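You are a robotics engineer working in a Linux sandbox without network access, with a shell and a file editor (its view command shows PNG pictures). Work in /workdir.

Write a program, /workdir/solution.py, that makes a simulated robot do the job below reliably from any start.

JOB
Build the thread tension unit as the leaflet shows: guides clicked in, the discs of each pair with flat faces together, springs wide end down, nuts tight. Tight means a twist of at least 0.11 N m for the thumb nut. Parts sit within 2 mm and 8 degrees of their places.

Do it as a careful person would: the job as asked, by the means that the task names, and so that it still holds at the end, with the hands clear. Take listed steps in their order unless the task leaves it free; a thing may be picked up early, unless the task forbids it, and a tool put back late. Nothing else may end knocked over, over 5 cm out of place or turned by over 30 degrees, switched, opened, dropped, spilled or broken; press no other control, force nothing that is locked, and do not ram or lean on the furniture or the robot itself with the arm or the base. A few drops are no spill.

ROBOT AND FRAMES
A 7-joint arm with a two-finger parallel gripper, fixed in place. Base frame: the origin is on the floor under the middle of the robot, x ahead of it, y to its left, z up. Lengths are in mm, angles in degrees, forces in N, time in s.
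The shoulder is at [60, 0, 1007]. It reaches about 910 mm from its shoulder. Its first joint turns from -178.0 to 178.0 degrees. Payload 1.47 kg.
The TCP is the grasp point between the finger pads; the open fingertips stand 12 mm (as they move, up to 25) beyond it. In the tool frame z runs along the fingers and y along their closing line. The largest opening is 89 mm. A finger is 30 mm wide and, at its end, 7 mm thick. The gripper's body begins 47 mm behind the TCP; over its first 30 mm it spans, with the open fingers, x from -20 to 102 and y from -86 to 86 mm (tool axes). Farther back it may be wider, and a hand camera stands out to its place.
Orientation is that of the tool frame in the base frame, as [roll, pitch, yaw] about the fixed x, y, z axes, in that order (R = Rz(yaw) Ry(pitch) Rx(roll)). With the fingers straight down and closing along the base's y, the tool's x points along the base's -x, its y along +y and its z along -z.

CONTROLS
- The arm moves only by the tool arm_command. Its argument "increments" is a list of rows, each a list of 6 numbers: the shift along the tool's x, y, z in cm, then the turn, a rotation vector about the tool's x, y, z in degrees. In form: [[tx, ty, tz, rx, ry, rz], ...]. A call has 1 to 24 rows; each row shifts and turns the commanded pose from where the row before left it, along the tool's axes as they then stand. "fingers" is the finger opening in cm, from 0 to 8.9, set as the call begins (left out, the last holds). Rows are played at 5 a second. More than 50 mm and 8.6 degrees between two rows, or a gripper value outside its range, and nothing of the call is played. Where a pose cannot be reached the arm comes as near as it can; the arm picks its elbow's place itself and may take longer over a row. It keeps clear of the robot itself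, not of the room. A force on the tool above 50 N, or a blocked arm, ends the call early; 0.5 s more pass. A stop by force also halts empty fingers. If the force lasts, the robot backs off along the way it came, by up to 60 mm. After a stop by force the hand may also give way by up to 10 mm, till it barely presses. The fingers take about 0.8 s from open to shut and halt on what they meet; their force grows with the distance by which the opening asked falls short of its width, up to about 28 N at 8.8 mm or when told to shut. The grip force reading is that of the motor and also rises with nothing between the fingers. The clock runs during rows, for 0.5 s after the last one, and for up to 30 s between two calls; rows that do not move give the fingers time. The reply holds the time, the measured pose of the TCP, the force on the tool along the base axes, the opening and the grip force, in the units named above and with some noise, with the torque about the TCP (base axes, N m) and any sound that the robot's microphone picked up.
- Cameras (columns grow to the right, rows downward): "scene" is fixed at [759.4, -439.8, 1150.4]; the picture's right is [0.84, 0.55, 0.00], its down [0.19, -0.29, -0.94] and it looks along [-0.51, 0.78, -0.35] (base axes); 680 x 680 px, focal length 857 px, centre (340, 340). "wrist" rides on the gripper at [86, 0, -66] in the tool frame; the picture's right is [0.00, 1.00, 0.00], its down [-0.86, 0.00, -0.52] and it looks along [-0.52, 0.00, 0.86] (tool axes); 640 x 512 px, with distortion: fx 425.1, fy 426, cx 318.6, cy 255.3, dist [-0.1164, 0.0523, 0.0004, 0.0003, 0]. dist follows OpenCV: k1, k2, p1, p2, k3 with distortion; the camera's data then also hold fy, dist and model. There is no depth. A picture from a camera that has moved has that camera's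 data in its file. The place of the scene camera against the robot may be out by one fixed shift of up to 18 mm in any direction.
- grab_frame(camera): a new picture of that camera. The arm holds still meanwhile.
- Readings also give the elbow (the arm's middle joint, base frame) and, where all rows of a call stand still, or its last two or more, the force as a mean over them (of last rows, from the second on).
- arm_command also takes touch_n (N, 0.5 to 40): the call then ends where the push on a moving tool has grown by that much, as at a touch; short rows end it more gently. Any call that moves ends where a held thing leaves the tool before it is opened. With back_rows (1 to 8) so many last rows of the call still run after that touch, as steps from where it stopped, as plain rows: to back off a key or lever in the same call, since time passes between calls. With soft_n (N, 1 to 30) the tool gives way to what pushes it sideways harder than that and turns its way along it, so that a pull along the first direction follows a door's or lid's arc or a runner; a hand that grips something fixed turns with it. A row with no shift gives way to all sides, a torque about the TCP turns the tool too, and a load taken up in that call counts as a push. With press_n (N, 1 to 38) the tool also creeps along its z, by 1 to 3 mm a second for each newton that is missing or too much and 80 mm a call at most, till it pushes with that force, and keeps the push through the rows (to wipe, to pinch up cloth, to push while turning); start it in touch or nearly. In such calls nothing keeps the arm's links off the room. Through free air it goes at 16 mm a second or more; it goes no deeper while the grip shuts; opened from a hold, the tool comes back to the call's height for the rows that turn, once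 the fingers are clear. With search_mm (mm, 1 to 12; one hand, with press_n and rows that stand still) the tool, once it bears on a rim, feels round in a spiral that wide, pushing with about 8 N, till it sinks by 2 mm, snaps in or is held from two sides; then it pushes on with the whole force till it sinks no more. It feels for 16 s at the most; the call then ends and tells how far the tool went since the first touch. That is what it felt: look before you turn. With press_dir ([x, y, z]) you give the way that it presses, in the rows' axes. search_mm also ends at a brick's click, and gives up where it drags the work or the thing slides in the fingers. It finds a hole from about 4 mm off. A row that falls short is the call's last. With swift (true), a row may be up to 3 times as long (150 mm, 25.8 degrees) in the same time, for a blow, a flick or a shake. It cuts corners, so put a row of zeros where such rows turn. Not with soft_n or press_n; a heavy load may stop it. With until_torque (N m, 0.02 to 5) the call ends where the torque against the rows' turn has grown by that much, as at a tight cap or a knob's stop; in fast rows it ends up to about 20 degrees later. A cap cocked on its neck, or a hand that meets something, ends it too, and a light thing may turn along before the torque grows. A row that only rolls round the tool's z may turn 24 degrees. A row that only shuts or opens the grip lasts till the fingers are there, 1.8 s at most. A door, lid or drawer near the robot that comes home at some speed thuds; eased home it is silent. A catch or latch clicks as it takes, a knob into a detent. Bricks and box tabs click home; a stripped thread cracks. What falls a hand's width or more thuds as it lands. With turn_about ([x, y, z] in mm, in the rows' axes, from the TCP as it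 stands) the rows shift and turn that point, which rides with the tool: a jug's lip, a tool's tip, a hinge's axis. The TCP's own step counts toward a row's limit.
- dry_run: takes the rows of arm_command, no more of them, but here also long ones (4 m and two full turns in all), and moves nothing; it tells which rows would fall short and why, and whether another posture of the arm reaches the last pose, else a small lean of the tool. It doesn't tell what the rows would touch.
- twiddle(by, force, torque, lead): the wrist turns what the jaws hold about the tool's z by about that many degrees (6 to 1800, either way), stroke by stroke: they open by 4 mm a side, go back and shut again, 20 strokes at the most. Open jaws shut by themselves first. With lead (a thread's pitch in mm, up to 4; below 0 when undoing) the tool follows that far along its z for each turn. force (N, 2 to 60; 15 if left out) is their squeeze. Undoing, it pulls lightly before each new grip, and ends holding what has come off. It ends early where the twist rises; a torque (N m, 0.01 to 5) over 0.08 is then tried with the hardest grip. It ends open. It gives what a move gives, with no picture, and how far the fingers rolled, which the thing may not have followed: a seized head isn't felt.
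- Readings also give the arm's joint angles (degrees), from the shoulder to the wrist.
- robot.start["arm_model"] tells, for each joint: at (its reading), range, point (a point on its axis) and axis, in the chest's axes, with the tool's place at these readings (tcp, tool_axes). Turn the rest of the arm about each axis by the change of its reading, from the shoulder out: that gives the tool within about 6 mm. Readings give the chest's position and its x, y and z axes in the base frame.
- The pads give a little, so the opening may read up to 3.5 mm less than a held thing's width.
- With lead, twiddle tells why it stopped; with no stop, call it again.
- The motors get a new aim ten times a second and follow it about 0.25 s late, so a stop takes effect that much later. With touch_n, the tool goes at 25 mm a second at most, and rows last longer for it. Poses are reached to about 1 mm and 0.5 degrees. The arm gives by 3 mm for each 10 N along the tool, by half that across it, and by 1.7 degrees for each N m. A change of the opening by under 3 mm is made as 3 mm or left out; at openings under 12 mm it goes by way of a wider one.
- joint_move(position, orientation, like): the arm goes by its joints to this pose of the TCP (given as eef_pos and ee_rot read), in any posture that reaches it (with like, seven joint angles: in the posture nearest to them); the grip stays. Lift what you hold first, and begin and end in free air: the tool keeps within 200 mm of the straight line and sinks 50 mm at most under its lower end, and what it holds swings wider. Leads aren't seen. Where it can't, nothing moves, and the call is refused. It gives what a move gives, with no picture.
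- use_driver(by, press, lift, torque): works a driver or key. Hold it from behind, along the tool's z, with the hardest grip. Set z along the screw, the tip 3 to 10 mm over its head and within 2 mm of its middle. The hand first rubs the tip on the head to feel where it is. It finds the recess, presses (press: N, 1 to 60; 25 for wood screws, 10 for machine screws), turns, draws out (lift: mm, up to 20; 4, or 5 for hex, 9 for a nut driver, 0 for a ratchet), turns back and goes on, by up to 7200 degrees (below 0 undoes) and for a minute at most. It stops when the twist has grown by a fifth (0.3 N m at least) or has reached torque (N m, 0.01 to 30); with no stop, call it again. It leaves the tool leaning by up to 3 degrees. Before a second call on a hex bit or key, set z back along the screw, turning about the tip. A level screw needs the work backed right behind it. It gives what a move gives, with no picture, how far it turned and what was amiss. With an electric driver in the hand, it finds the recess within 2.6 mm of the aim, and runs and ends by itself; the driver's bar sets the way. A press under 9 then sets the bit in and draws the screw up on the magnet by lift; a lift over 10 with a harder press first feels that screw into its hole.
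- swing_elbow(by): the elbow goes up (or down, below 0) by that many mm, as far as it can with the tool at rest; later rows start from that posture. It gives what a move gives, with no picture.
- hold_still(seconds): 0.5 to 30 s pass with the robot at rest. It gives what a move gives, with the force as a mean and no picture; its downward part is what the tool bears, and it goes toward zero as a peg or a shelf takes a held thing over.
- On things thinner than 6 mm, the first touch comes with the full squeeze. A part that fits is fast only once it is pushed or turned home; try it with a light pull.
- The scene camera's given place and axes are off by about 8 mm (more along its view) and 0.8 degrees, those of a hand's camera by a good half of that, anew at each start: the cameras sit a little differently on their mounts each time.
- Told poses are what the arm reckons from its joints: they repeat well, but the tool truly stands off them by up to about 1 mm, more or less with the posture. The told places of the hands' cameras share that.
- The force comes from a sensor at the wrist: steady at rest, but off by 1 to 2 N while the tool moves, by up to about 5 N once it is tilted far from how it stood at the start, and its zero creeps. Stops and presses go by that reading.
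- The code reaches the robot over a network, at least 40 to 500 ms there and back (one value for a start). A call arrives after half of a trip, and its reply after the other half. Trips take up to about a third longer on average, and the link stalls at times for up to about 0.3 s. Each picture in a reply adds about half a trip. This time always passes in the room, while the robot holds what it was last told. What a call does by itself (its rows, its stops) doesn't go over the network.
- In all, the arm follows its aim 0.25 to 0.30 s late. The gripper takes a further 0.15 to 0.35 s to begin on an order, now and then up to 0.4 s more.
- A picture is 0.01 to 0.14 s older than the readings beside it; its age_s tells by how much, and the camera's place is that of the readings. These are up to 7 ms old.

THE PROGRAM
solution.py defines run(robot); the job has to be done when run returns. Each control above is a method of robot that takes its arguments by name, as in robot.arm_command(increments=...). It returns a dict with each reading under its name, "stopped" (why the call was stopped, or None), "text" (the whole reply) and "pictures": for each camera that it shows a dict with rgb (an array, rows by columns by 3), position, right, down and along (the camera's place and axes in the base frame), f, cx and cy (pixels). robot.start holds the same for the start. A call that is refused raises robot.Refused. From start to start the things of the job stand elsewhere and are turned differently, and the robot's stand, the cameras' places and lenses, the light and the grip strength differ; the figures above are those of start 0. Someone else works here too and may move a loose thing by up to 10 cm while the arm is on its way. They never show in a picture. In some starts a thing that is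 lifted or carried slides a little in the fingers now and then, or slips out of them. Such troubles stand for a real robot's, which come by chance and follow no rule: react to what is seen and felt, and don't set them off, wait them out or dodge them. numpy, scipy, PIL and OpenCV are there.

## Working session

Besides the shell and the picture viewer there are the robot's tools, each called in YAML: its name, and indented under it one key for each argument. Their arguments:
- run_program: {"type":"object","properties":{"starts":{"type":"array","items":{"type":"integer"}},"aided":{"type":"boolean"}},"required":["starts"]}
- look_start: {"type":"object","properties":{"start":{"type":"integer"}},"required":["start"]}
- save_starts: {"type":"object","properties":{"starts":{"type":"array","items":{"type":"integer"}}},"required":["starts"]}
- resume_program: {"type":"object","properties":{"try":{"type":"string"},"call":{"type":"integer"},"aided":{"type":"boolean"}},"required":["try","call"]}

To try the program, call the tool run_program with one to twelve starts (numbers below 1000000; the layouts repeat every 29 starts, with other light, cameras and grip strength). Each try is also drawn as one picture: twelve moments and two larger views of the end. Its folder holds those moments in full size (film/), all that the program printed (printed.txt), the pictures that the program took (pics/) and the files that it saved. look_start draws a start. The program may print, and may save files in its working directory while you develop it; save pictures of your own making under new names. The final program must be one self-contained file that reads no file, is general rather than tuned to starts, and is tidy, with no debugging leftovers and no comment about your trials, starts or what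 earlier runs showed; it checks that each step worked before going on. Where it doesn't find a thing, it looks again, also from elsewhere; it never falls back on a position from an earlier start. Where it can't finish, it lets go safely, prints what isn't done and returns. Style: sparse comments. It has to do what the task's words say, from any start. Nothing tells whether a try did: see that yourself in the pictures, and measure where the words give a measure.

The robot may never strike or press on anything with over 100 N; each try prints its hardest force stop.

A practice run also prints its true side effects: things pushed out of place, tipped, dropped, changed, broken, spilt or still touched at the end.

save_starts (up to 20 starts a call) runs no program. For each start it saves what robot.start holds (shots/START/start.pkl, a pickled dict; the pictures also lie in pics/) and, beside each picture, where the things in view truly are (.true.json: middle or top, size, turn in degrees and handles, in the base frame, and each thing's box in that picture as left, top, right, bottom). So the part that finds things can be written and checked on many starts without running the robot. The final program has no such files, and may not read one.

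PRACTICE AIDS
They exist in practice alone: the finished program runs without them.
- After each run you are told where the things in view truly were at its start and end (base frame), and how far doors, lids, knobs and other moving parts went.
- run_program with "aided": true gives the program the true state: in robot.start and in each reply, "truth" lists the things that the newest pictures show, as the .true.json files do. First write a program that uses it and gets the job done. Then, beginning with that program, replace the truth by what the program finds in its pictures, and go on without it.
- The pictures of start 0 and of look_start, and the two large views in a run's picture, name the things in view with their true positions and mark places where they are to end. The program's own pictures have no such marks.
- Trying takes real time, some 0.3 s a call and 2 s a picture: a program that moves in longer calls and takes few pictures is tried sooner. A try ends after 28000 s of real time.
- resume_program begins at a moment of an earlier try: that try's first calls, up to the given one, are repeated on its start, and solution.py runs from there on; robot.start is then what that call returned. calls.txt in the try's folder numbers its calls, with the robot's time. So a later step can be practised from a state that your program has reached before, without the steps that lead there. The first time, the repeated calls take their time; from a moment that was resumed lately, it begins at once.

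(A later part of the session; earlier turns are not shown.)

```bash
cd /workdir && sed -n 1,560p solution.py
```

```text
"""Builds the thread tension unit: two guides, then on each post felt, discs, collar, spring, stop washer, nut.

Lengths are mm and angles degrees, in the robot's base frame unless said otherwise.
"""
from contextlib import suppress
from dataclasses import dataclass, replace
from functools import cached_property
from itertools import islice, product

import cv2
import numpy as np
from scipy.optimize import least_squares
from scipy.spatial.transform import Rotation

TABLE = 740.0
UP = np.array([0.0, 0.0, 1.0])
MAT_TINT = (-0.34, -0.11)


class Trouble(Exception):
    """A step did not work, and the hand is free to try something else."""


class NoWay(Trouble):
    """The arm cannot get to any of the poses that would do."""


class Missing(Trouble):
    """A part is nowhere to be found."""


def wrap(angle):
    return (angle + 180.0) % 360.0 - 180.0


def unit(v):
    return v / np.linalg.norm(v, axis=-1, keepdims=True)


def heading(angle):
    return np.array([np.cos(np.radians(angle)), np.sin(np.radians(angle)), 0.0])


def bearing(v):
    return float(np.degrees(np.arctan2(v[1], v[0])))


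def turned(rotvec):
    return cv2.Rodrigues(np.radians(np.asarray(rotvec, float)))[0]


def rotvec_of(R):
    return Rotation.from_matrix(R).as_rotvec(degrees=True)


def hand_axes(yaw, tilt=0.0):
    return turned([0, 0, yaw]) @ np.diag([1.0, -1.0, -1.0]) @ turned([0, tilt, 0])


def hand_angles(R):
    return bearing([-R[1, 1], R[0, 1]]), float(np.degrees(np.arcsin(R[2, 0])))


@dataclass
class Hand:
    """yaw is the heading of the camera's side of the hand, and a positive tilt raises that side."""
    p: np.ndarray
    yaw: float
    tilt: float = 0.0
    opening: float = None

    @property
    def R(self):
        return hand_axes(self.yaw, self.tilt)

    def raised(self, by):
        return replace(self, p=self.p + by * UP)


def fingertip(opening):
    """How far the fingertips stand beyond the TCP; they swing on 55 mm links."""
    return np.sqrt(55.0 ** 2 - (opening / 2 - 9.0) ** 2) - 30.0


# ---------------------------------------------------------------- keeping clear

@dataclass
class Box:
    centre: np.ndarray
    axes: np.ndarray
    half: np.ndarray


def upright_box(xy, yaw, length, width, top):
    centre = np.array([xy[0], xy[1], (TABLE + top) / 2])
    return Box(centre, turned([0, 0, yaw]), np.array([length, width, top - TABLE]) / 2)


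def box_distance(points, boxes):
    """Distance from each point to the nearest box."""
    centres, axes, halves = (np.array([getattr(b, k) for b in boxes]) for k in ('centre', 'axes', 'half'))
    out = np.abs((points[None] - centres[:, None]) @ axes) - halves[:, None]
    return (np.linalg.norm(np.maximum(out, 0), axis=2) + np.minimum(out.max(2), 0)).min(0)


def finger_balls(opening):
    y, z = opening / 2, fingertip(opening)
    one = [(x, y + 3.5, z - back, 4) for x in (-11.5, -4, 4, 11.5) for back in (3.5, 12)]
    one += [(x, y + 6.5, z - back, 7.5) for x in (-8.5, 8.5) for back in (24, 36)]
    return np.array([(x, side * y, z, r) for x, y, z, r in one for side in (1, -1)])


def body_balls(opening):
    y, z = opening / 2, fingertip(opening)
    one = [(0, y + 14, z - 47, 11), (0, y + 24, z - 56, 11), (0, y + 34, z - 68, 13), (0, 30, -69, 23),
           (0, 10, -69, 23), (0, 22, -103, 32), (0, 14, -135, 39), (0, 14, -168, 42)]
    middle = [(93, 0, -77, 21), (68, 0, -98, 9), (48, 0, -114, 9), (-42, 0, -90, 20), (-42, 0, -112, 20),
              (0, 0, -210, 44), (0, 0, -252, 48)]
    return np.array([(x, side * y, z, r) for x, y, z, r in one for side in (1, -1)] + middle)


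def ball_room(balls, p, R, boxes, table):
    centres = balls[:, :3] @ R.T + p
    room = box_distance(centres, boxes)
    if table:
        room = np.minimum(room, centres[:, 2] - TABLE)
    return float((room - balls[:, 3]).min())


def hand_room(p, R, opening, boxes):
    """Free room round the hand; the fingers count as 4 mm thinner and may come close to the table."""
    return min(ball_room(finger_balls(opening), p, R, boxes, False) + 4,
               ball_room(body_balls(opening), p, R, boxes, True))


class Chain:
    """The arm's joints, moved as its controller moves them: by the least joint motion."""

    def __init__(self, start):
        model = start['arm_model']
        chest, axes = np.array(start['chest position']), np.array(start['chest axes']).T
        self.zero = np.array(model['at'])
        self.limits = np.array(model['range']) + np.outer([8, 8, 8, 1.5, 8, 8, 8], [1, -1])
        self.points = np.array(model['point']) @ axes.T + chest
        self.axes = unit(np.array(model['axis']) @ axes.T)
        self.tcp = axes @ np.array(model['tcp']) + chest
        self.tool = Rotation.from_matrix(axes @ np.array(model['tool_axes']).T).as_matrix()
        self.shoulder = self.points[0]

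    def forward(self, q):
        R, shift, points, axes = np.eye(3), np.zeros(3), [], []
        for point, axis, angle in zip(self.points, self.axes, q - self.zero):
            points.append(R @ point + shift)
            axes.append(R @ axis)
            R = R @ turned(axis * angle)
            shift = points[-1] - R @ point
        return R @ self.tcp + shift, R @ self.tool, np.array(points), np.array(axes)

    def step(self, q, p, R):
        """The joints at a nearby pose, or None where they cannot get there."""
        low, high = np.minimum(self.limits[:, 0], q - 0.2), np.maximum(self.limits[:, 1], q + 0.2)
        for _ in range(6):
            at, axes_now, points, axes = self.forward(q)
            error = np.r_[(p - at) / 1000, cv2.Rodrigues(R @ axes_now.T)[0].ravel()]
            if np.abs(error).max() < 5e-4:
                return q if np.all((low < q) & (q < high)) else None
            J = np.r_[np.cross(axes, at - points).T / 1000, axes.T]
            change = np.degrees(J.T @ np.linalg.solve(J @ J.T + 1e-6 * np.eye(6), error))
            if np.abs(change).max() > 25:
                return None
            q = q + change
        return None

    def hand(self, q, opening):
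        p, R = self.forward(q)[:2]
        return Hand(p, *hand_angles(R), opening)

    @staticmethod
    def plain(azimuth):
        """The posture with the elbow up and the hand high, near and pointing down."""
        return np.array([azimuth, -22.0, 0.0, 124.0, 0.0, 78.0, 0.0])

    def may_reach(self, p, R):
        """A quick test on the distance of the last joint from the shoulder."""
        return 150 < np.linalg.norm(p - 247 * R[:, 2] - self.shoulder) < 715

    def forearm_balls(self, q):
        _, _, points, axes = self.forward(q)
        wrist = points[5]
        balls = [(*(wrist + side * 35 * axes[5]), 55) for side in (1, -1)]
        return np.array(balls + [(*(wrist - back * axes[4]), 60) for back in (70, 140, 210, 280)])


class Arm:
    """Moves the hand. 'aim' is the commanded pose, from which the rows of a call count; 'doubt' is its covariance."""

    def __init__(self, robot, obstacles):
        self.robot, self.obstacles = robot, obstacles
        self.chain = Chain(robot.start)
        self.sounds = ''
        self.take(robot.start, anew=True)

    def take(self, reply, anew=False):
        self.reply = reply
        self.p = np.array(reply['eef_pos'], float)
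        self.R = Rotation.from_euler('xyz', reply['ee_rot'], degrees=True).as_matrix()
        self.q = np.array(reply['joint angles'], float)
        self.opening = reply['gripper_width']
        self.sounds += str(reply.get('heard') or '')
        if anew:
            self.aim, self.aim_axes = self.p, self.R
            self.doubt = np.diag([1.5] * 3 + [0.4] * 3) ** 2

    def azimuth(self, p):
        return bearing(p - self.chain.shoulder)

    def advance(self, p, R):
        """An error in the commanded turn grows into an error of place along the way."""
        spread = np.eye(6)
        spread[:3, 3:] = np.cross(np.radians(np.eye(3)), p - self.aim).T
        self.doubt = spread @ self.doubt @ spread.T + np.diag([0.03] * 3 + [0.004] * 3) ** 2
        self.aim, self.aim_axes = p, R

    def reckon(self):
        """Corrects the aim by a reading taken at rest in free air."""
        error = np.r_[self.p - self.aim, rotvec_of(self.R @ self.aim_axes.T)]
        if np.abs(error[:3]).max() > 5 or np.abs(error[3:]).max() > 2:
            return self.take(self.reply, anew=True)
        gain = self.doubt @ np.linalg.inv(self.doubt + np.diag([0.4] * 3 + [0.2] * 3) ** 2)
        change = gain @ error
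        self.aim, self.aim_axes = self.aim + change[:3], turned(change[3:]) @ self.aim_axes
        self.doubt = self.doubt - gain @ self.doubt

    def rows(self, poses):
        return [[*(R0.T @ (p - p0) / 10).tolist(), *rotvec_of(R0.T @ R).tolist()]
                for (p0, R0), (p, R) in zip([(self.aim, self.aim_axes)] + poses, poses)]

    def send(self, poses, rest=0, opening=None, **options):
        """Goes through the poses; True if that was ended early."""
        poses = list(poses)
        poses += [poses[-1] if poses else (self.aim, self.aim_axes)] * rest
        if opening is not None:
            options['fingers'] = float(np.clip(opening, 0, 89)) / 10
        for first in range(0, len(poses), 24):
            some = poses[first:first + 24]
            self.take(self.robot.arm_command(increments=self.rows(some), **options))
            if any(key.startswith('out of reach') for key in self.reply):
                self.take(self.reply, anew=True)
                raise Trouble('a pose was out of reach')
            if self.reply['stopped'] or 'press_n' in options:
                self.resume(*some[-1])
                return bool(self.reply['stopped'])
            self.advance(*some[-1])
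        return False

    def resume(self, p, R):
        """After a stop the commanded pose lies on the way to (p, R), as far as the tool got."""
        way = unit(p - self.aim + 1e-9 * UP)
        on_line = self.aim + way * ((self.p - self.aim) @ way)
        if np.linalg.norm(rotvec_of(R.T @ self.R)) > 1.0 or np.linalg.norm(rotvec_of(R.T @ self.aim_axes)) > 1.0:
            return self.take(self.reply, anew=True)
        kept = "on the row's line" in str(self.reply['stopped']) and np.linalg.norm(on_line - self.p) < 2.5
        self.advance(on_line if kept else self.p, R)
        self.doubt[:3, :3] += np.outer(way, way) if kept else 2 * np.eye(3)

    def line(self, p, R=None, step=40.0, start=None):
        p0, R0 = start or (self.aim, self.aim_axes)
        turn = np.zeros(3) if R is None else rotvec_of(R0.T @ R)
        n = int(max(np.linalg.norm(p - p0) / step, np.linalg.norm(turn) / 8)) + 1
        return [(p0 + (p - p0) * k / n, R0 @ turned(turn * k / n)) for k in range(1, n + 1)]

    def move(self, p, R=None, step=40.0, rest=0, opening=None):
        """A straight move through free air."""
        self.free(self.line(np.asarray(p, float), R, step), rest, opening)

    def free(self, poses, rest=0, opening=None):
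        if self.send(poses, rest, opening):
            raise Trouble('the hand met something on its way')
        if rest >= 2:
            self.reckon()

    def feel(self, p, force, step=2.0):
        """A straight move that ends at a touch; True if there was one."""
        return self.send(self.line(np.asarray(p, float), step=step), touch_n=force)

    def fingers(self, opening):
        self.send([], rest=3, opening=opening)
        for _ in range(3):
            before = self.opening
            if abs(before - opening) < 1:
                break
            self.send([], rest=1)
            if abs(self.opening - before) < 0.3:
                break
        return self.opening

    @property
    def hand(self):
        return Hand(self.aim, *hand_angles(self.aim_axes), self.opening)

    def room(self, hand, boxes=None):
        return hand_room(hand.p, hand.R, self.opening if hand.opening is None else hand.opening,
                         boxes or self.obstacles())

    def arc(self, start, end):
        """Poses from one hand pose to another, round the shoulder and never through the last joint's end."""
        a, b = (np.array([np.hypot(*(hand.p - self.chain.shoulder)[:2]), self.azimuth(hand.p), hand.p[2],
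                          wrap(hand.yaw - self.azimuth(hand.p)), hand.tilt]) for hand in (start, end))
        d = b - a
        length = np.linalg.norm([d[0], np.radians(d[1]) * max(a[0], b[0]), d[2]])
        n = int(max(length / 45, np.hypot(d[1] + d[3], d[4]) / 8)) + 1
        return [(np.r_[(self.chain.shoulder + reach * heading(azimuth))[:2], z], hand_axes(azimuth + yaw, tilt))
                for reach, azimuth, z, yaw, tilt in a + d * np.arange(1, n + 1)[:, None] / n]

    def rehearse(self, q, poses, opening, margin, boxes):
        """The joints at the end of the poses, or None if the arm would fall short or come too near a thing."""
        if q is None or any(hand_room(p, R, opening, boxes) < margin for p, R in poses):
            return None
        for p, R in poses:
            q = self.chain.step(q, p, R)
            if q is None or ball_room(self.chain.forearm_balls(q), 0, np.eye(3), boxes, True) < 5:
                return None
        return q

    def playable(self, poses):
        stride = -(-len(poses) // 24)
        verdict = self.robot.dry_run(increments=self.rows(poses[::-stride][::-1])).get('would fall short')
        return not any(letter.isdigit() for letter in str(verdict))

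    def routes(self, goal, lift, clearance, q=None):
        """Ways to `lift` over the goal, from where the hand can go straight down to it.

        They start where the arm is, or in the posture q. Each is its legs (to a height, across, down, and the
        last one down to the goal) and the joints at its end.
        """
        boxes, here = self.obstacles(), self.hand if q is None else self.chain.hand(q, self.opening)
        opening = here.opening if goal.opening is None else goal.opening
        end, widest = replace(goal.raised(lift), opening=opening), max(opening, here.opening)
        if self.room(goal, boxes) < clearance or not self.chain.may_reach(goal.p, goal.R):
            return
        last = self.line(goal.p, step=8, start=(end.p, end.R)) if lift else []
        first_room, last_room = (min(self.room(hand, boxes) - 1, 10) for hand in (here, end))
        lowest = max(here.p[2], end.p[2])
        heights = [lowest] + [z for z in (815, 865, 910, 970, 1060) if z > lowest + 5]
        heights += [z for z in (910, 865) if end.p[2] < z < here.p[2] - 5]
        for reach, z in product((None, 420.0), heights):
            stops = [a, b] = [hand.raised(z - hand.p[2]) for hand in (here, end)]
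            if reach:
                azimuth = self.azimuth((a.p + b.p) / 2)
                inner = np.r_[(self.chain.shoulder + reach * heading(azimuth))[:2], z]
                stops[1:1] = [Hand(inner, azimuth + hand.yaw - self.azimuth(hand.p), hand.tilt) for hand in (a, b)]
            up = self.arc(here, a) if abs(z - here.p[2]) > 1 else []
            across = [pose for u, v in zip(stops, stops[1:]) for pose in self.arc(u, v)]
            down = self.arc(b, end) if z > end.p[2] + 1 else []
            margin = min(first_room, last_room) if z == lowest and len(across) < 3 else 16
            if all(hand_room(p, R, widest, boxes) >= margin for p, R in [(a.p, a.R)] + across):
                joints = self.q if q is None else q
                for leg in ((up, here.opening, first_room), (across, widest, margin), (down, opening, last_room),
                            (last, opening, clearance)):
                    joints = self.rehearse(joints, *leg, boxes)
                if joints is not None:
                    yield (up, across, down, last), joints

    def can_reach(self, goal, lift, clearance):
        return any(self.routes(goal, lift, clearance, self.chain.plain(self.azimuth(goal.p))))

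    def travel(self, goals, lift=0.0, clearance=5.0, rest=3):
        """Goes to `lift` over the first goal that the arm can reach, and gives its number."""
        if abs(self.q[2]) > 70 or abs(self.q[4]) > 125:
            self.straighten()
        for again in (False, True):
            for number, goal in enumerate(goals):
                for legs, _ in islice(self.routes(goal, lift, clearance), 3):
                    if self.playable(sum(legs, [])):
                        self.follow(*legs[:3], goal.opening, rest)
                        return number
            aim = None if again else next((goal for goal in goals if self.can_reach(goal, lift, clearance)), None)
            if aim is None or not self.straighten(self.azimuth(aim.p)):
                break
        raise NoWay('there is no clear way for the arm')

    def follow(self, up, across, down, opening, rest):
        if opening is not None and abs(opening - self.opening) > 1:
            self.free(up)
            self.free(across, max(0, 4 - len(across)), opening)
            up = across = []
        self.free(up + across + down, rest)

    def swing_room(self, q, goal):
        """The least free room while all joints turn evenly from one posture to another."""
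        boxes, postures = self.obstacles(), np.linspace(q, goal, 25)[1:]
        return min(min(hand_room(*self.chain.forward(q)[:2], self.opening, boxes),
                       ball_room(self.chain.forearm_balls(q), 0, np.eye(3), boxes, True)) for q in postures)

    def straighten(self, azimuth=None):
        """Rises to where there is room and takes the plain posture; False if there is no safe way."""
        here, own = self.hand, self.azimuth(self.aim)
        plain = self.chain.plain(own if azimuth is None else azimuth)
        near = self.chain.hand(self.chain.plain(own), None)
        stops = [replace(near, yaw=own + wrap(here.yaw - own) * share, tilt=here.tilt * lean)
                 for lean in (0, 0.5) for share in (1, 0.5, 0)]
        stops += [here.raised(z - here.p[2]) for z in (1000, 950, 900, 860)]
        ways = (way for stop in stops for way in islice(self.routes(replace(stop, opening=None), 0, 20), 2))
        for legs, q in ways:
            if self.swing_room(q, plain) > 25 and self.playable(sum(legs, [])):
                self.free(sum(legs, []))
                break
        else:
            if self.swing_room(self.q, plain) < 30 and here.p[2] < 950 and self.room(here.raised(80)) > 30:
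                self.move(self.aim + 80 * UP, step=15, rest=2)
            if self.swing_room(self.q, plain) < 30:
                return False
        for stages in (1, 3, 8):
            with suppress(self.robot.Refused):
                for q in np.linspace(self.q, plain, stages + 1)[1:]:
                    self.swing_to(q)
                return True
        return False

    def swing_to(self, q):
        p, R = self.chain.forward(q)[:2]
        angles = Rotation.from_matrix(R).as_euler('xyz', degrees=True)
        self.take(self.robot.joint_move(position=p.tolist(), orientation=angles.tolist(), like=q.tolist()), anew=True)


# ---------------------------------------------------------------- pictures

@dataclass
class Mount:
    """The wrist camera in the tool frame."""
    p: np.ndarray
    R: np.ndarray
    zoom: float = 1.0

    def changed(self, x):
        return Mount(self.p + x[:3], self.R @ turned(x[3:6]), self.zoom * (1 + x[6] / 100))


def camera_axes(picture):
    return Rotation.from_matrix(np.c_[picture['right'], picture['down'], picture['along']]).as_matrix()


def ramp(value, low, high):
    return np.clip((value - low) / (high - low), 0, 1)


def sample(image, pixels, outside=0.0):
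    pixels = np.asarray(pixels, np.float32)
    grid = pixels if pixels.ndim == 3 else pixels.reshape(1, -1, 2)
    values = cv2.remap(image, grid[..., 0], grid[..., 1], cv2.INTER_LINEAR, borderValue=(outside,) * 3)
    return values if pixels.ndim == 3 else values[0]


class View:
    """A picture, with the pose (p, R) of what carried the camera."""

    def __init__(self, picture, p, R, mount, opening=None):
        self.p, self.R, self.mount, self.opening = p, R, mount, opening
        self.rgb = cv2.GaussianBlur(picture['rgb'].astype(np.float32), (0, 0), 0.7)
        self.focal = np.array([picture['f'], picture.get('fy', picture['f'])])
        self.middle = np.array([picture['cx'], picture['cy']])
        self.lens = np.array(picture.get('dist', np.zeros(5)), float)

    @property
    def eye(self):
        return self.p + self.R @ self.mount.p

    def to_tool(self, points):
        return (points - self.p) @ self.R

    def to_base(self, points):
        return points @ self.R.T + self.p

    def project(self, points):
        q = (self.to_tool(points) - self.mount.p) @ self.mount.R
        x, y = np.moveaxis(np.clip(q[..., :2] / np.maximum(q[..., 2:], 1e-3), -1.5, 1.5), -1, 0)
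        k1, k2, p1, p2 = self.lens[:4]
        r = x * x + y * y
        gain = 1 + k1 * r + k2 * r * r
        bent = np.stack([x * gain + 2 * p1 * x * y + p2 * (r + 2 * x * x),
                         y * gain + 2 * p2 * x * y + p1 * (r + 2 * y * y)], -1)
        return bent * self.focal * self.mount.zoom + self.middle

    def clear(self, margin=3):
        """1 where the picture shows the room, 0 on the fingers and at its rim."""
        mask = np.zeros(self.rgb.shape[:2], np.float32)
        mask[3:-3, 3:-3] = 1
        if self.opening is not None:
            y, z = self.opening / 2, fingertip(self.opening)
            for side in (1, -1):
                for inner, outer, back in ((0, 7, 0), (0, 15, 19), (2, 34, 36)):
                    corners = [(x, side * (y + out), z - up)
                               for x in (-15.5, 15.5) for out in (inner, outer) for up in (back, back + 35)]
                    hull = cv2.convexHull(self.project(self.to_base(np.array(corners))).round().astype(np.int32))
                    cv2.fillConvexPoly(mask, hull, 0)
                    cv2.polylines(mask, [hull], True, 0, max(1, 2 * margin))
        return mask

    @cached_property
    def tone(self):
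        """Log brightness, red against green and blue against green, all measured against the green mat."""
        red, green, blue = np.moveaxis(np.log(self.rgb + 6), 2, 0)
        tone = np.dstack([green, red - green, blue - green])
        greenish, warmth = (red + blue - 2 * green < -0.27) & (green > 3.5), red - blue
        counts, steps = np.histogram(warmth[greenish], 28, (-0.85, 0.55))
        mat = greenish & (np.abs(warmth - steps[np.convolve(counts, np.ones(3), 'same').argmax()] - 0.025) < 0.25)
        level = np.median(tone[mat], 0) if mat.sum() > 3000 else (4.5, -0.32, -0.16)
        return tone - np.float32(level) + np.float32([0, *MAT_TINT])

    @cached_property
    def grain(self):
        """Strength and doubled direction of the edges, as a complex image."""
        root = np.sqrt(self.rgb + 6)
        gx, gy = (cv2.Sobel(root, -1, *order, scale=1 / 8) for order in ((1, 0), (0, 1)))
        doubled = ((gx + 1j * gy) ** 2).sum(2)
        doubled = doubled / (np.abs(doubled) + 0.15)
        pair = cv2.GaussianBlur(np.dstack([doubled.real, doubled.imag]).astype(np.float32), (0, 0), 1.0)
        return pair[..., 0] + 1j * pair[..., 1]

    def trace(self, edges, origin, axes):
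        """Pixels and picture normals of edges (point, direction) that are given in a thing's own frame."""
        points = edges[:, :3] @ axes.T + origin
        pixels = self.project(points)
        along = self.project(points + 0.1 * edges[:, 3:] @ axes.T) - pixels + 1e-9
        return pixels, unit(along[:, ::-1] * [1, -1])

    def best_shift(self, pixels, normals, reach, clear):
        """The shift of an outline that lays it best on the picture's edges, and its score."""
        pad = reach + 1
        grain = np.pad(self.grain * clear, pad)
        total = np.zeros((2 * reach + 1,) * 2)
        height, width = clear.shape
        for (u, v), (a, b) in zip(pixels.round().astype(int), normals):
            if 0 <= u < width and 0 <= v < height:
                total += (grain[v + 1:v + 2 * pad, u + 1:u + 2 * pad] * (a - 1j * b) ** 2).real
        row, column = np.unravel_index(total.argmax(), total.shape)
        return np.array([column, row]) - reach, total.max()

    def nearby_edges(self, pixels, normals, reach):
        """The sharpest step of colour along each normal, and whether there is one."""
        offsets = np.arange(-reach - 1, reach + 1.01, 0.5)
        profile = sample(self.rgb, pixels[:, None] + normals[:, None] * offsets[:, None])
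        steps = np.linalg.norm(profile[:, 2:] - profile[:, :-2], axis=2)
        before, here, after = steps[:, :-2], steps[:, 1:-1], steps[:, 2:]
        offsets = offsets[2:-2]
        worth = here * (here >= before) * (here >= after) / (1 + 2 * (offsets / reach) ** 2)
        k, i = np.arange(len(pixels)), worth.argmax(1)
        before, here, after = before[k, i], here[k, i], after[k, i]
        offset = offsets[i] + 0.25 * (before - after) / np.minimum(before - 2 * here + after, -1e-6)
        return pixels + normals * np.clip(offset, -reach - 1, reach + 1)[:, None], worth[k, i] > 4


# ---------------------------------------------------------------- outlines

def straight_edge(a, b, spacing=4.0):
    a, b = np.array(a, float), np.array(b, float)
    n = max(1, int(np.linalg.norm(b - a) / spacing))
    return np.c_[a + (b - a) * (np.arange(n)[:, None] + 0.5) / n, np.tile(unit(b - a), (n, 1))]
```

```bash
cd /workdir && sed -n 561,1120p solution.py
```

```text
def oblong_edges(x0, x1, y0, y1, z, corner=3.0, spacing=4.0):
    return np.vstack([straight_edge((x0 + corner, y, z), (x1 - corner, y, z), spacing) for y in (y0, y1)] +
                     [straight_edge((x, y0 + corner, z), (x, y1 - corner, z), spacing / 2) for x in (x0, x1)])


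def round_edge(centre, radius, n=None):
    n = n or int(10 + 2 * radius)
    angle = 2 * np.pi * np.arange(n) / n
    c, s, o = np.cos(angle), np.sin(angle), np.zeros(n)
    return np.c_[np.array(centre) + radius * np.c_[c, s, o], -s, c, o]


def turned_edges(profile, eye):
    """The edges that the eye sees of a turned part, given by (z, radius) from its foot up."""
    z, r = np.array(profile, float).T
    edges = [round_edge((0, 0, height), radius) for height, radius in profile]
    for k in np.flatnonzero(np.diff(z) > 1):
        slope = (r[k + 1] - r[k]) / (z[k + 1] - z[k])
        cosine = (r[k] + slope * (eye[2] - z[k])) / max(np.hypot(*eye[:2]), 1e-6)
        if abs(cosine) < 1:
            for side in (1, -1):
                out = heading(bearing(eye) + side * np.degrees(np.arccos(cosine)))
                edges.append(straight_edge(r[k] * out + z[k] * UP, r[k + 1] * out + z[k + 1] * UP, 0.9))
    edges = np.vstack(edges)
    rays = edges[:, None, :3] + unit(eye - edges[:, None, :3]) * np.arange(0.6, 30, 0.6)[:, None]
    within = np.interp(rays[..., 2], z + 1e-6 * np.arange(len(z)), r, left=0, right=0) - 0.1
    return edges[~(np.linalg.norm(rays[..., :2], axis=2) < within).any(1)]


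@dataclass
class Fit:
    x: np.ndarray
    support: float
    count: int


def fit_outline(views, shape, pose, guesses, search, spread=None, stage=None):
    """Lays a thing's edges on the pictures.

    shape(eye) gives the edges in the thing's frame and pose(x, view) that frame. The fit starts from the best of
    the guesses, looking `search` pixels round it, and x is held to that guess within `spread`. stage(x) is called
    before x is used. The support is the share of the outline in view that was found.
    """
    def outline(view, x):
        origin, axes = pose(x, view)
        edges = shape((view.eye - origin) @ axes)
        return (edges, *view.trace(edges, origin, axes))

    def residuals(x):
        if stage:
            stage(x)
        out = []
        for view, (points, found, normals) in zip(views, matches):
            origin, axes = pose(x, view)
            out.append(((view.project(points @ axes.T + origin) - found) * normals).sum(1))
        return np.concatenate(out)

    masks = [view.clear() for view in views]
    trials = [[view.best_shift(*outline(view, np.array(guess, float))[1:], search, mask)
               for view, mask in zip(views, masks)] for guess in guesses]
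    best = int(np.argmax([sum(score for _, score in trial) for trial in trials]))
    x = first = np.array(guesses[best], float)
    shifts = [shift for shift, _ in trials[best]]
    spread = np.full(len(x), 50.0) if spread is None else np.array(spread, float)
    for reach in (5.0, 3.5, 2.5, 2.0):
        matches, count = [], 0
        for view, shift in zip(views, shifts):
            edges, pixels, normals = outline(view, x)
            found, ok = view.nearby_edges(pixels + shift, normals, reach)
            shown = sample(view.clear(), pixels + shift) > 0.99
            ok &= shown
            count += int(shown.sum())
            matches.append((edges[ok, :3], found[ok], normals[ok]))
        if sum(len(points) for points, _, _ in matches) < 4 * len(x):
            return Fit(x, 0.0, count)
        if np.any(shifts):
            x = least_squares(lambda x: np.r_[residuals(x), (x - first) / spread], x, loss='soft_l1').x
        x = least_squares(lambda x: np.r_[residuals(x), 0.3 * (x - first) / spread], x,
                          loss='cauchy', f_scale=reach / 5).x
        misses = np.abs(residuals(x))
        shifts = [np.zeros(2)] * len(views)
    return Fit(x, float((misses < 1).sum() / count), count)


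# ---------------------------------------------------------------- the bench from above

def greenness(tone):
    red, blue = tone[..., 1], tone[..., 2]
    return ramp(-red, 0.12, 0.22) * ramp(blue - red, 0.0, 0.08) * ramp(-blue, -0.12, -0.04)


def woodiness(tone):
    return ramp(tone[..., 1] - tone[..., 2], 0.14, 0.24) * ramp(tone[..., 1], 0.02, 0.08)


def paleness(tone):
    tint = np.hypot(tone[..., 1], tone[..., 2] + 0.03)
    return ramp(-tint, -0.2, -0.1) * ramp(tone[..., 0], -0.2, 0.2)


class Plan:
    """A square map, on which pictures are laid as if they showed one level plane."""

    def __init__(self, centre, half, cell):
        self.centre, self.cell = np.array([centre[0], centre[1], 0.0]), cell
        self.steps = np.arange(-int(half / cell), int(half / cell) + 1) * cell
        self.points = self.centre + np.dstack([*np.meshgrid(self.steps, self.steps), np.zeros((len(self.steps),) * 2)])

    def index(self, points):
        return (np.asarray(points)[..., :2] - self.centre[:2] - self.steps[0]) / self.cell

    def behind(self, boxes, eye, z):
        """The cells at height z that the boxes hide from the eye."""
        hidden = np.zeros(self.points.shape[:2], np.uint8)
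        for box in boxes:
            points = box.centre + (np.mgrid[-1:2:2, -1:2:2, -1:1:9j].reshape(3, -1).T * box.half) @ box.axes.T
            points = points[(points[:, 2] < eye[2] - 15)]
            if len(points) and points[:, 2].max() > z:
                points[:, 2] = np.maximum(points[:, 2], z)
                cast = eye + (points - eye) * (eye[2] - z) / (eye[2] - points[:, 2:])
                cv2.fillConvexPoly(hidden, cv2.convexHull(self.index(cast).round().astype(np.int32)), 1)
        return hidden > 0

    def lay(self, views, z, margin=3, boxes=()):
        """The tone of each cell, from the view that looks most squarely at it, and whether any saw it."""
        points = self.points + z * UP
        tone, best = np.zeros(points.shape, np.float32), np.zeros(points.shape[:2])
        for view in views:
            pixels = view.project(points)
            worth = (sample(view.clear(margin), pixels) > 0.99) / np.linalg.norm(points - view.eye, axis=2)
            worth[self.behind(boxes, view.eye, z)] = 0
            blur = 0.4 * self.cell * view.focal[0] / (view.eye[2] - z)
            tone[worth > best] = sample(cv2.GaussianBlur(view.tone, (0, 0), blur), pixels)[worth > best]
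            best = np.maximum(best, worth)
        return tone, best > 0

    def match(self, image, fields, angles, allowed):
        """Best place and angle of a pattern of fields (x, y, length, width, weight), and its score."""
        size, best = image.shape[::-1], (-np.inf, None, None)
        for angle in angles:
            turn = cv2.getRotationMatrix2D(tuple(self.index(self.centre)), float(angle), 1.0)
            upright = cv2.warpAffine(image.astype(np.float32), turn, size)
            score = 0
            for x, y, length, width, weight in fields:
                mean = cv2.blur(upright, tuple(2 * int(side / self.cell / 2) + 1 for side in (length, width)))
                score = score + weight * np.roll(mean, (-round(y / self.cell), -round(x / self.cell)), (0, 1))
            score[cv2.warpAffine(allowed.astype(np.uint8), turn, size) == 0] = -9
            row, column = np.unravel_index(score.argmax(), score.shape)
            if score[row, column] > best[0]:
                place = self.centre + turned([0, 0, angle]) @ [self.steps[column], self.steps[row], 0]
                best = (float(score[row, column]), place, float(angle))
        return best

    def match_oblong(self, image, length, width, allowed):
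        inner, outer = length * width, (length + 30) * (width + 30)
        fields = [(0, 0, length, width, outer / (outer - inner)),
                  (0, 0, length + 30, width + 30, -outer / (outer - inner))]
        angle = self.match(image, fields, np.arange(0, 180, 6), allowed)[2]
        return self.match(image, fields, angle + np.arange(-4, 4.1), allowed)

    def near(self, boxes, distance, z=TABLE + 5):
        if not boxes:
            return np.zeros(self.points.shape[:2], bool)
        return box_distance(self.points.reshape(-1, 3) + z * UP, boxes).reshape(self.points.shape[:2]) < distance


def find_mat(plan, tone, seen, shoulder):
    """The mat as a flat box whose x points away from the robot."""
    green = cv2.morphologyEx(((greenness(tone) > 0.5) & seen).astype(np.uint8), cv2.MORPH_OPEN, np.ones((3, 3)))
    count, labels, stats, _ = cv2.connectedComponentsWithStats(green)
    large = [k for k in range(1, count) if stats[k, cv2.CC_STAT_AREA] * plan.cell ** 2 > 3000]
    if not large:
        raise Trouble('the mat is not in sight')
    centre, (a, b), angle = cv2.minAreaRect(plan.points[np.isin(labels, large)][:, :2].astype(np.float32))
    away = bearing(np.r_[centre, 0] - shoulder)
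    yaw, depth, width = min(((angle + 90 * k, *((b, a) if k % 2 else (a, b))) for k in range(4)),
                            key=lambda option: abs(wrap(option[0] - away)))
    hidden = max(0.0, 480 - depth)
    return upright_box(np.r_[centre, 0] + heading(yaw) * hidden / 2, yaw, depth + hidden, width, TABLE + 1)


def find_leaflet(plan, tone, seen, mat):
    """The leaning board and the stand behind it."""
    green = greenness(tone) * seen
    image = ramp(-np.hypot(tone[..., 1], tone[..., 2] + 0.05), -0.22, -0.12) * seen - green
    fields = [(13, 0, 22, 410, 1.0), (-13, 0, 22, 420, -1.0), (3, 235, 26, 26, -0.2), (3, -235, 26, 26, -0.2)]
    allowed = plan.near([mat], 10) & ((plan.points - mat.centre) @ mat.axes[:, 0] > -120)
    yaw = plan.match(image, fields, bearing(mat.axes[:, 0]) + np.arange(-45, 46, 3), allowed)[2]
    score, foot, yaw = plan.match(image, fields, yaw + np.arange(-2, 2.1), allowed)
    if score < 1.0:
        raise Trouble('the leaflet is not in sight')
    axes = turned([0, 0, yaw]) @ turned([0, 18, 0])
    board = Box(foot + TABLE * UP + axes @ [10, 0, 155], axes, np.array([12, 218, 162.0]))
    return [board, upright_box(foot + 110 * heading(yaw), yaw, 200, 436, TABLE + 30),
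            upright_box(foot + 160 * heading(yaw), yaw, 130, 436, TABLE + 300)]


def find_surroundings(plan, tone, seen, mat):
    """Beyond each side of the mat stands either a wall or another bench with low things on it."""
    yaw, (depth, width, _) = bearing(mat.axes[:, 0]), 2 * mat.half
    boxes = [upright_box(mat.centre + mat.axes @ [depth / 2 + 270, 0, 0], yaw, 400, 3000, 2500)]
    for side in (1, -1):
        strip = upright_box(mat.centre + mat.axes @ [0, side * (width / 2 + 50), 0], yaw, depth, 50, TABLE + 10)
        cells = plan.near([strip], 1) & seen
        if cells.any() and np.mean(tone[cells][:, 2] > 0.15) > 0.4:
            boxes.append(upright_box(mat.centre + mat.axes @ [0, side * (width / 2 + 245), 0], yaw, depth, 400, 785))
            boxes.append(upright_box(mat.centre + mat.axes @ [0, side * (width / 2 + 345), 0], yaw, depth, 400, 850))
            boxes.append(upright_box(mat.centre + mat.axes @ [depth / 4, side * (width / 2 + 330), 0], yaw,
                                     depth / 2, 400, 1040))
        else:
            boxes.append(upright_box(mat.centre + mat.axes @ [0, side * (width / 2 + 270), 0], yaw, 3000, 400, 2500))
    return boxes


# ---------------------------------------------------------------- the kit

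@dataclass(frozen=True)
class Kind:
    """A turned part, the way up that it is fitted. Heights count from its foot.

    rims: (height, radius) of its edges. bore: the heights of its hole's two ends. rests: the rises of its axis at
    which it can lie loose. grip: how far the fingertips reach past its foot. peg: its foot over the table while it
    is on its peg. seat: its foot over the block's plate. tips: how near the plate the fingertips may come.
    """
    name: str
    width: float
    height: float
    rims: tuple
    bore: tuple = ()
    rests: tuple = (90, 0)
    grip: float = 7.5
    peg: float = 21.0
    seat: float = 0.0
    tips: float = 4.5

    def edges(self, eye):
        edges = turned_edges(self.rims, eye)
        if self.bore:
            edges = np.r_[edges, round_edge((0, 0, self.bore[int(eye[2] > self.bore[1])]), 3.4)]
        return edges


GUIDE = Kind('guide', 14, 24, ((0, 1.8), (1.2, 3), (7, 3), (7, 7), (10, 7), (12, 4), (14.2, 4), (16, 7), (23.7, 7)),
             rests=(0, 25, -25, -90), seat=-7.0)
FELT = Kind('felt washer', 18, 5, ((0.2, 8.85), (4.8, 8.8)), (0.2, 4.8))
LOWER = Kind('lower disc', 30, 5, ((0, 14.8), (1.5, 15)), (3.6, 5), (90, -90), grip=5.0, peg=18.0, seat=2.2)
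UPPER = Kind('upper disc', 30, 5, ((3.2, 14.8), (4.8, 15)), (0, 1.4), (90, -90), grip=7.0, seat=7.2, tips=6.5)
COLLAR = Kind('brass collar', 18.6, 5, ((0.2, 9.3), (4.9, 9.1)), (0.2, 4.9), seat=9.2, tips=14.0)
SPRING = Kind('cone spring', 20, 15, ((1.3, 9.4), (15, 5.8)), rests=(90, -14), seat=14.2, tips=14.0)
STOP = Kind('stop washer', 18, 4, ((0, 8.8), (3.6, 8.8)), (0, 3.6), seat=29.0, tips=23.0)
NUT = Kind('thumb nut', 24, 14, ((0, 7.4), (3.6, 7.4), (3.6, 11.7), (13.8, 11.6)), (0, 13.8), (90, -90, 0),
           grip=4.0, seat=33.0, tips=20.0)
STACK = (FELT, LOWER, UPPER, COLLAR, SPRING, STOP, NUT)

PLATE, THREAD, POST_TOP, POST_X, HOLE_X = TABLE + 35.6, TABLE + 74, TABLE + 80, 31.0, 68.0
BOARD_ORDERS = (((UPPER, NUT, LOWER, SPRING), (STOP, FELT, COLLAR, None)),
                ((None, UPPER, NUT, LOWER), (STOP, SPRING, FELT, COLLAR)))


def likeness(kind, tone):
    """How well each colour suits a kind of part, from 0 to 1."""
    red, blue = tone[..., 1], tone[..., 2]
    if kind is FELT:
        return ramp(red, 0.3, 0.5) * ramp(blue, -0.35, -0.2)
    if kind is STOP:
        return ramp(blue, 0.15, 0.3)
    yellow = ramp(-blue - 2 * red, 0.0, 0.08) * ramp(-blue, 0.1, 0.18) * ramp(red, -0.1, -0.03)
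    if kind is COLLAR:
        brass = ramp(-blue, 0.3, 0.45) * ramp(-red, -0.55, -0.4) * ramp(-blue - 2 * red, -0.1, 0.05)
        return np.maximum(brass, yellow * ramp(tone[..., 0], 0.5, 0.7))
    if kind is NUT:
        return yellow
    return paleness(tone) if kind is GUIDE else ramp(-np.hypot(red, blue), -0.2, -0.1)


def colour_share(kind, view, foot, axes):
    """How much of a part, at this pose, shows the colour of its kind."""
    z, r = np.array(kind.rims).T
    points = np.vstack([round_edge((0, 0, h), 0.75 * np.interp(h, z, r), 10)[:, :3]
                        for h in np.linspace(z[0], z[-1], 7)[1:-1]])
    pixels = view.project(points @ axes.T + foot)
    shown = sample(view.clear(1), pixels) > 0.99
    return float(likeness(kind, sample(view.tone, pixels[shown])).mean()) if shown.sum() > 5 else 0.0


def sits(kind, view, foot):
    """Whether the picture shows such a part, upright, with its foot there; it tells little of the distance."""
    fit = fit_outline([view], kind.edges, lambda x, view: (foot + x, np.eye(3)), [[0, 0, 0], [0, 0, 5], [0, 0, 10]], 2,
                      [0.1, 0.1, 0.15])
    near = np.linalg.norm(np.cross(fit.x, unit(view.eye - foot))) < 1.5 and np.linalg.norm(fit.x) < 8
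    return near and fit.support > 0.45 and colour_share(kind, view, foot + fit.x, np.eye(3)) > 0.55


def coil_match(view, foot, axes):
    """How well the edges in the picture run along the coils of a spring at this pose."""
    edges = turned_edges(np.linspace(*SPRING.rims, 6), (view.eye - foot) @ axes)
    return view.best_shift(*view.trace(edges, foot, axes), 0, view.clear())[1] / len(edges)


def shifted(edges, by):
    return edges + np.r_[by, 0, 0, 0]


class Fixture:
    """A thing that stands flat on the table. x: its place, its turn, and how much higher it seems to the arm."""
    NAME = LENGTH = WIDTH = TOP = colour = None

    def __init__(self, place, yaw):
        self.x = np.array([place[0], place[1], yaw, 0.0])

    @classmethod
    def find(cls, plan, views, allowed):
        tone, seen = plan.lay(views, cls.TOP, 30)
        score, place, yaw = plan.match_oblong(cls.colour(tone) * seen, cls.LENGTH, cls.WIDTH, allowed)
        if score < 0.45:
            raise Trouble(f'the {cls.NAME} is not in sight')
        return cls(place, yaw)

    @staticmethod
    def pose(x, view=None):
        return np.array([x[0], x[1], TABLE + x[3]]), turned([0, 0, x[2]])

    @property
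    def yaw(self):
        return self.x[2]

    @property
    def middle(self):
        return self.at(0, 0, self.TOP)

    def at(self, x, y, z):
        origin, axes = self.pose(self.x)
        return origin + axes @ [x, y, z - TABLE]

    def box(self, x, y, length, width, top):
        return upright_box(self.at(x, y, top), self.yaw, length, width, top + self.x[3])

    def refit(self, view, search=12):
        """Measures its place anew; False if it is not about where it was."""
        guesses = [self.x + [0, 0, turn, 0] for turn in (0, -1.5, 1.5)]
        fit = fit_outline([view], self.edges, self.pose, guesses, search, [3, 3, 0.3, 0.2])
        if fit.support < 0.4 or fit.count < 40 or abs(fit.x[3]) > 4:
            return False
        self.x = fit.x
        return True


class Block(Fixture):
    NAME, LENGTH, WIDTH, TOP, colour = 'block', 164.0, 55.0, PLATE, staticmethod(paleness)

    def __init__(self, place, yaw):
        super().__init__(place, yaw)
        self.guides = set()
        self.stacks = {1: [], -1: []}

    def post(self, side, z=POST_TOP):
        return self.at(side * POST_X, 0, z)

    def hole(self, side, z=PLATE):
        return self.at(side * HOLE_X, 0, z)

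    def stack_top(self, side):
        return PLATE + max([kind.seat + kind.height for kind in self.stacks[side]], default=0)

    def edges(self, eye):
        edges = [oblong_edges(-82, 82, -31, 24, PLATE - TABLE)]
        for side in (1, -1):
            if side not in self.guides:
                edges.append(round_edge((side * HOLE_X, 0, PLATE - TABLE), 3.4, 20))
            foot, top = np.array([side * POST_X, 0, self.stack_top(side) - TABLE + 4]), POST_TOP - TABLE
            if foot[2] < top - 5:
                post = turned_edges(((0, 3), (top - foot[2] - 1, 3), (top - foot[2], 2)), eye - foot)
                upright, tip = post[:, 5] > 0.5, post[:, 2] == top - foot[2]
                edges.append(shifted(np.r_[post[upright][::4], post[tip]], foot))
        return np.vstack(edges)

    def boxes(self):
        boxes = [self.box(0, 0, 170, 64, PLATE)]
        boxes += [self.box(side * HOLE_X, 0, 14, 14, PLATE + 18.5) for side in self.guides]
        for side, stack in self.stacks.items():
            boxes.append(self.box(side * POST_X, 0, 6, 6, POST_TOP))
            boxes += [self.box(side * POST_X, 0, kind.width, kind.width, PLATE + kind.seat + kind.height)
                      for kind in stack]
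        return boxes


class Board(Fixture):
    """A peg board; 'parts' tells what is still on which peg, once that is known."""
    NAME, LENGTH, WIDTH, TOP, colour = 'peg board', 215.0, 115.0, TABLE + 11, staticmethod(woodiness)

    def __init__(self, place, yaw):
        super().__init__(place, yaw)
        self.parts = {}

    def foot(self, peg, kind):
        return self.at(*peg, TABLE + kind.peg)

    def edges(self, eye):
        edges = [oblong_edges(-self.LENGTH / 2, self.LENGTH / 2, -self.WIDTH / 2, self.WIDTH / 2, self.TOP - TABLE)]
        for peg, kind in self.parts.items():
            if kind:
                foot = np.array([*peg, kind.peg])
                edges.append(shifted(turned_edges(kind.rims, eye - foot), foot))
        return np.vstack(edges)

    def boxes(self):
        boxes = [self.box(0, 0, self.LENGTH, self.WIDTH, self.TOP if self.parts else TABLE + 36)]
        for peg, kind in self.parts.items():
            width, top = (kind.width, max(kind.peg + kind.height, 28)) if kind else (12, 28)
            boxes.append(self.box(*peg, width, width, TABLE + top))
        return boxes

    def read(self, view):
        """Tells from the colours on the pegs which way round the board lies and what is where; False if unclear."""
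        plan = Plan(self.x, 140, 1.5)
        tone, seen = plan.lay([view], TABLE + 25, 10)
        colours = {kind: cv2.dilate(cv2.blur(likeness(kind, tone) * seen.astype(np.float32), (7, 7)), np.ones((11, 11)))
                   for kind in (FELT, STOP, COLLAR)}

        def score(board):
            return sum(sample(colours[kind], plan.index(board.foot(peg, kind)))[0]
                       for peg, kind in board.parts.items() if kind in colours)

        options = []
        for turn, order in product((0, 180), BOARD_ORDERS):
            options.append(Board(self.x, self.yaw + turn))
            options[-1].parts = {(55 * i - 82.5, 60 * j - 30.0): kind
                                 for j, row in enumerate(order) for i, kind in enumerate(row)}
        second, best = sorted(options, key=score)[-2:]
        if score(best) < score(second) + 0.4 or not best.refit(view):
            return False
        self.x, self.parts = best.x, best.parts
        return True


def spots(plan, image, size, allowed, least):
    """Patches of about this size in the image: how clear each is, and its place."""
    sigma = 0.3 * size / plan.cell
    blur = cv2.GaussianBlur(image.astype(np.float32), (0, 0), sigma)
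    xy = np.gradient(np.gradient(blur, axis=0), axis=1)
    xx, yy = (np.gradient(np.gradient(blur, axis=k), axis=k) for k in (1, 0))
    roundness = -sigma ** 2 * ((xx + yy) / 2 + np.hypot((xx - yy) / 2, xy))
    peaks = (roundness == cv2.dilate(roundness, np.ones((2 * int(2 * sigma) + 1,) * 2))) & (roundness > least) & allowed
    return list(zip(roundness[peaks], plan.points[peaks]))


@dataclass
class Loose:
    """A part that rests on a level floor. x: its middle, and the heading and rise of its axis from foot to top."""
    kind: Kind
    floor: float
    x: np.ndarray = None

    def pose(self, x, view=None):
        axes = turned([0, 0, x[2]]) @ turned([0, 90 - x[3], 0])
        z, r = np.array([*self.kind.rims, (0, 0), (self.kind.height, 0)]).T
        lowest = ((z - self.kind.height / 2) * axes[2, 2] - r * np.hypot(*axes[:2, 2])).min()
        return np.array([x[0], x[1], self.floor - lowest]) - axes[:, 2] * self.kind.height / 2, axes

    def along(self, height):
        foot, axes = self.pose(self.x)
        return foot + height * axes[:, 2]

    @property
    def centre(self):
        return self.along(self.kind.height / 2)


@dataclass
class Held:
    """A part between the fingers: its middle and its axis in the tool frame, and whether it can be set on so."""
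    kind: Kind
    middle: np.ndarray
    axis: np.ndarray
    ready: bool = True

    @property
    def tilt(self):
        """The tilt of the hand at which the part stands upright."""
        return float(np.degrees(np.arctan2(self.axis[0], -self.axis[2])))

    def upright(self, foot, yaw):
        return Hand(foot + self.kind.height / 2 * UP - hand_axes(yaw, self.tilt) @ self.middle, yaw, self.tilt)

    def overhang(self, tilt):
        """How far the fingertips reach down past the part's middle."""
        down = -hand_axes(0, tilt)[2]
        return down[2] * fingertip(self.kind.width) + 15 * abs(down[0]) - down @ self.middle

    def over(self, place, yaw, tilt):
        """The part as it would touch the table at this place, and the hand's pose for putting it there."""
        R = hand_axes(yaw, tilt)
        axis = R @ self.axis
        rise = np.degrees(np.arctan2(axis[2], np.hypot(*axis[:2])))
        part = Loose(self.kind, TABLE, np.array([*place[:2], bearing(axis), rise]))
        middle = np.r_[place[:2], max(part.centre[2] + 0.5, TABLE + 1 + self.overhang(tilt))]
        return part, Hand(middle - R @ self.middle, yaw, tilt)

    def measure(self, view):
        """Sees how far the part, about upright, has sunk and turned in the fingers; True if by much."""
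        down = -view.R[2]

        def pose(x, view):
            axes = turned([0, 180 - self.tilt + x[1], 0])
            return view.to_base(self.middle + x[0] * down - axes[:, 2] * self.kind.height / 2), view.R @ axes

        fit = fit_outline([view], self.kind.edges, pose, [[sunk, 0] for sunk in range(-3, 19, 3)], 7, [5, 1.0])
        sunk, turn = fit.x * (np.abs(fit.x) > [1.5, 7.0]) * (fit.support > 0.45)
        self.middle, self.axis = self.middle + sunk * down, turned([0, turn, 0]) @ self.axis
        return bool(turn) or abs(sunk) > 4


@dataclass
class Pinch:
    """A way to take a loose part: by the spot at this height of its axis, which comes to the tool's x = across.

    turn is the hand's yaw against the part's heading, and gap the room under the fingertips.
    """
    height: float
    width: float
    opening: float
    turn: float
    tilt: float = 0.0
    across: float = 0.0
    gap: float = 1.0

    def depth(self, part):
        """How far the spot lies behind the fingertips."""
        sine, cosine = np.sin(np.radians(self.tilt)), np.cos(np.radians(self.tilt))
        over_tips = part.along(self.height)[2] - part.floor - self.gap
        return (over_tips - (15 * np.sign(self.tilt) + self.across) * sine) / cosine

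    def hand(self, part):
        R = hand_axes(part.x[2] + self.turn, self.tilt)
        p = part.along(self.height) - R @ [self.across, 0, fingertip(self.width) - self.depth(part)]
        return Hand(p, part.x[2] + self.turn, self.tilt, self.opening)

    def lack(self, part):
        """By how much the hand would fall short of standing the part upright."""
        axis = part.pose(part.x)[1][:, 2] @ hand_axes(part.x[2] + self.turn, self.tilt)
        tilt = np.degrees(np.arctan2(axis[0], -axis[2]))
        return max(0.0, tilt - 55, -45 - tilt)


BY_THE_HEAD = [Pinch(21.0, 14, opening, 180, 50, -9) for opening in (26, 20)]


def pinches(part, azimuth):
    """Ways to pick up a loose part, the best first: those after which it can be set on at once, and the others."""
    kind, standing = part.kind, abs(part.x[3]) > 60
    just_move = kind is GUIDE and not standing
    waist = np.mean([height for height, radius in kind.rims if 2 * radius > kind.width - 1.5])
    holds = [(waist, kind.width, turn) for turn in range(0, 360, 30 if standing else 180)]
    holds += [(kind.height / 2, kind.height, turn) for turn in (90, -90) if just_move]

    def cost(pinch):
        away = abs(wrap(part.x[2] + pinch.turn - azimuth))
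        return ((0 if just_move else pinch.lack(part) / 2) + 4 * (pinch.width != kind.width) + abs(pinch.tilt) / 8 +
                abs(pinch.across) / 3 + away / 90 + 15 / (pinch.opening - pinch.width))
```

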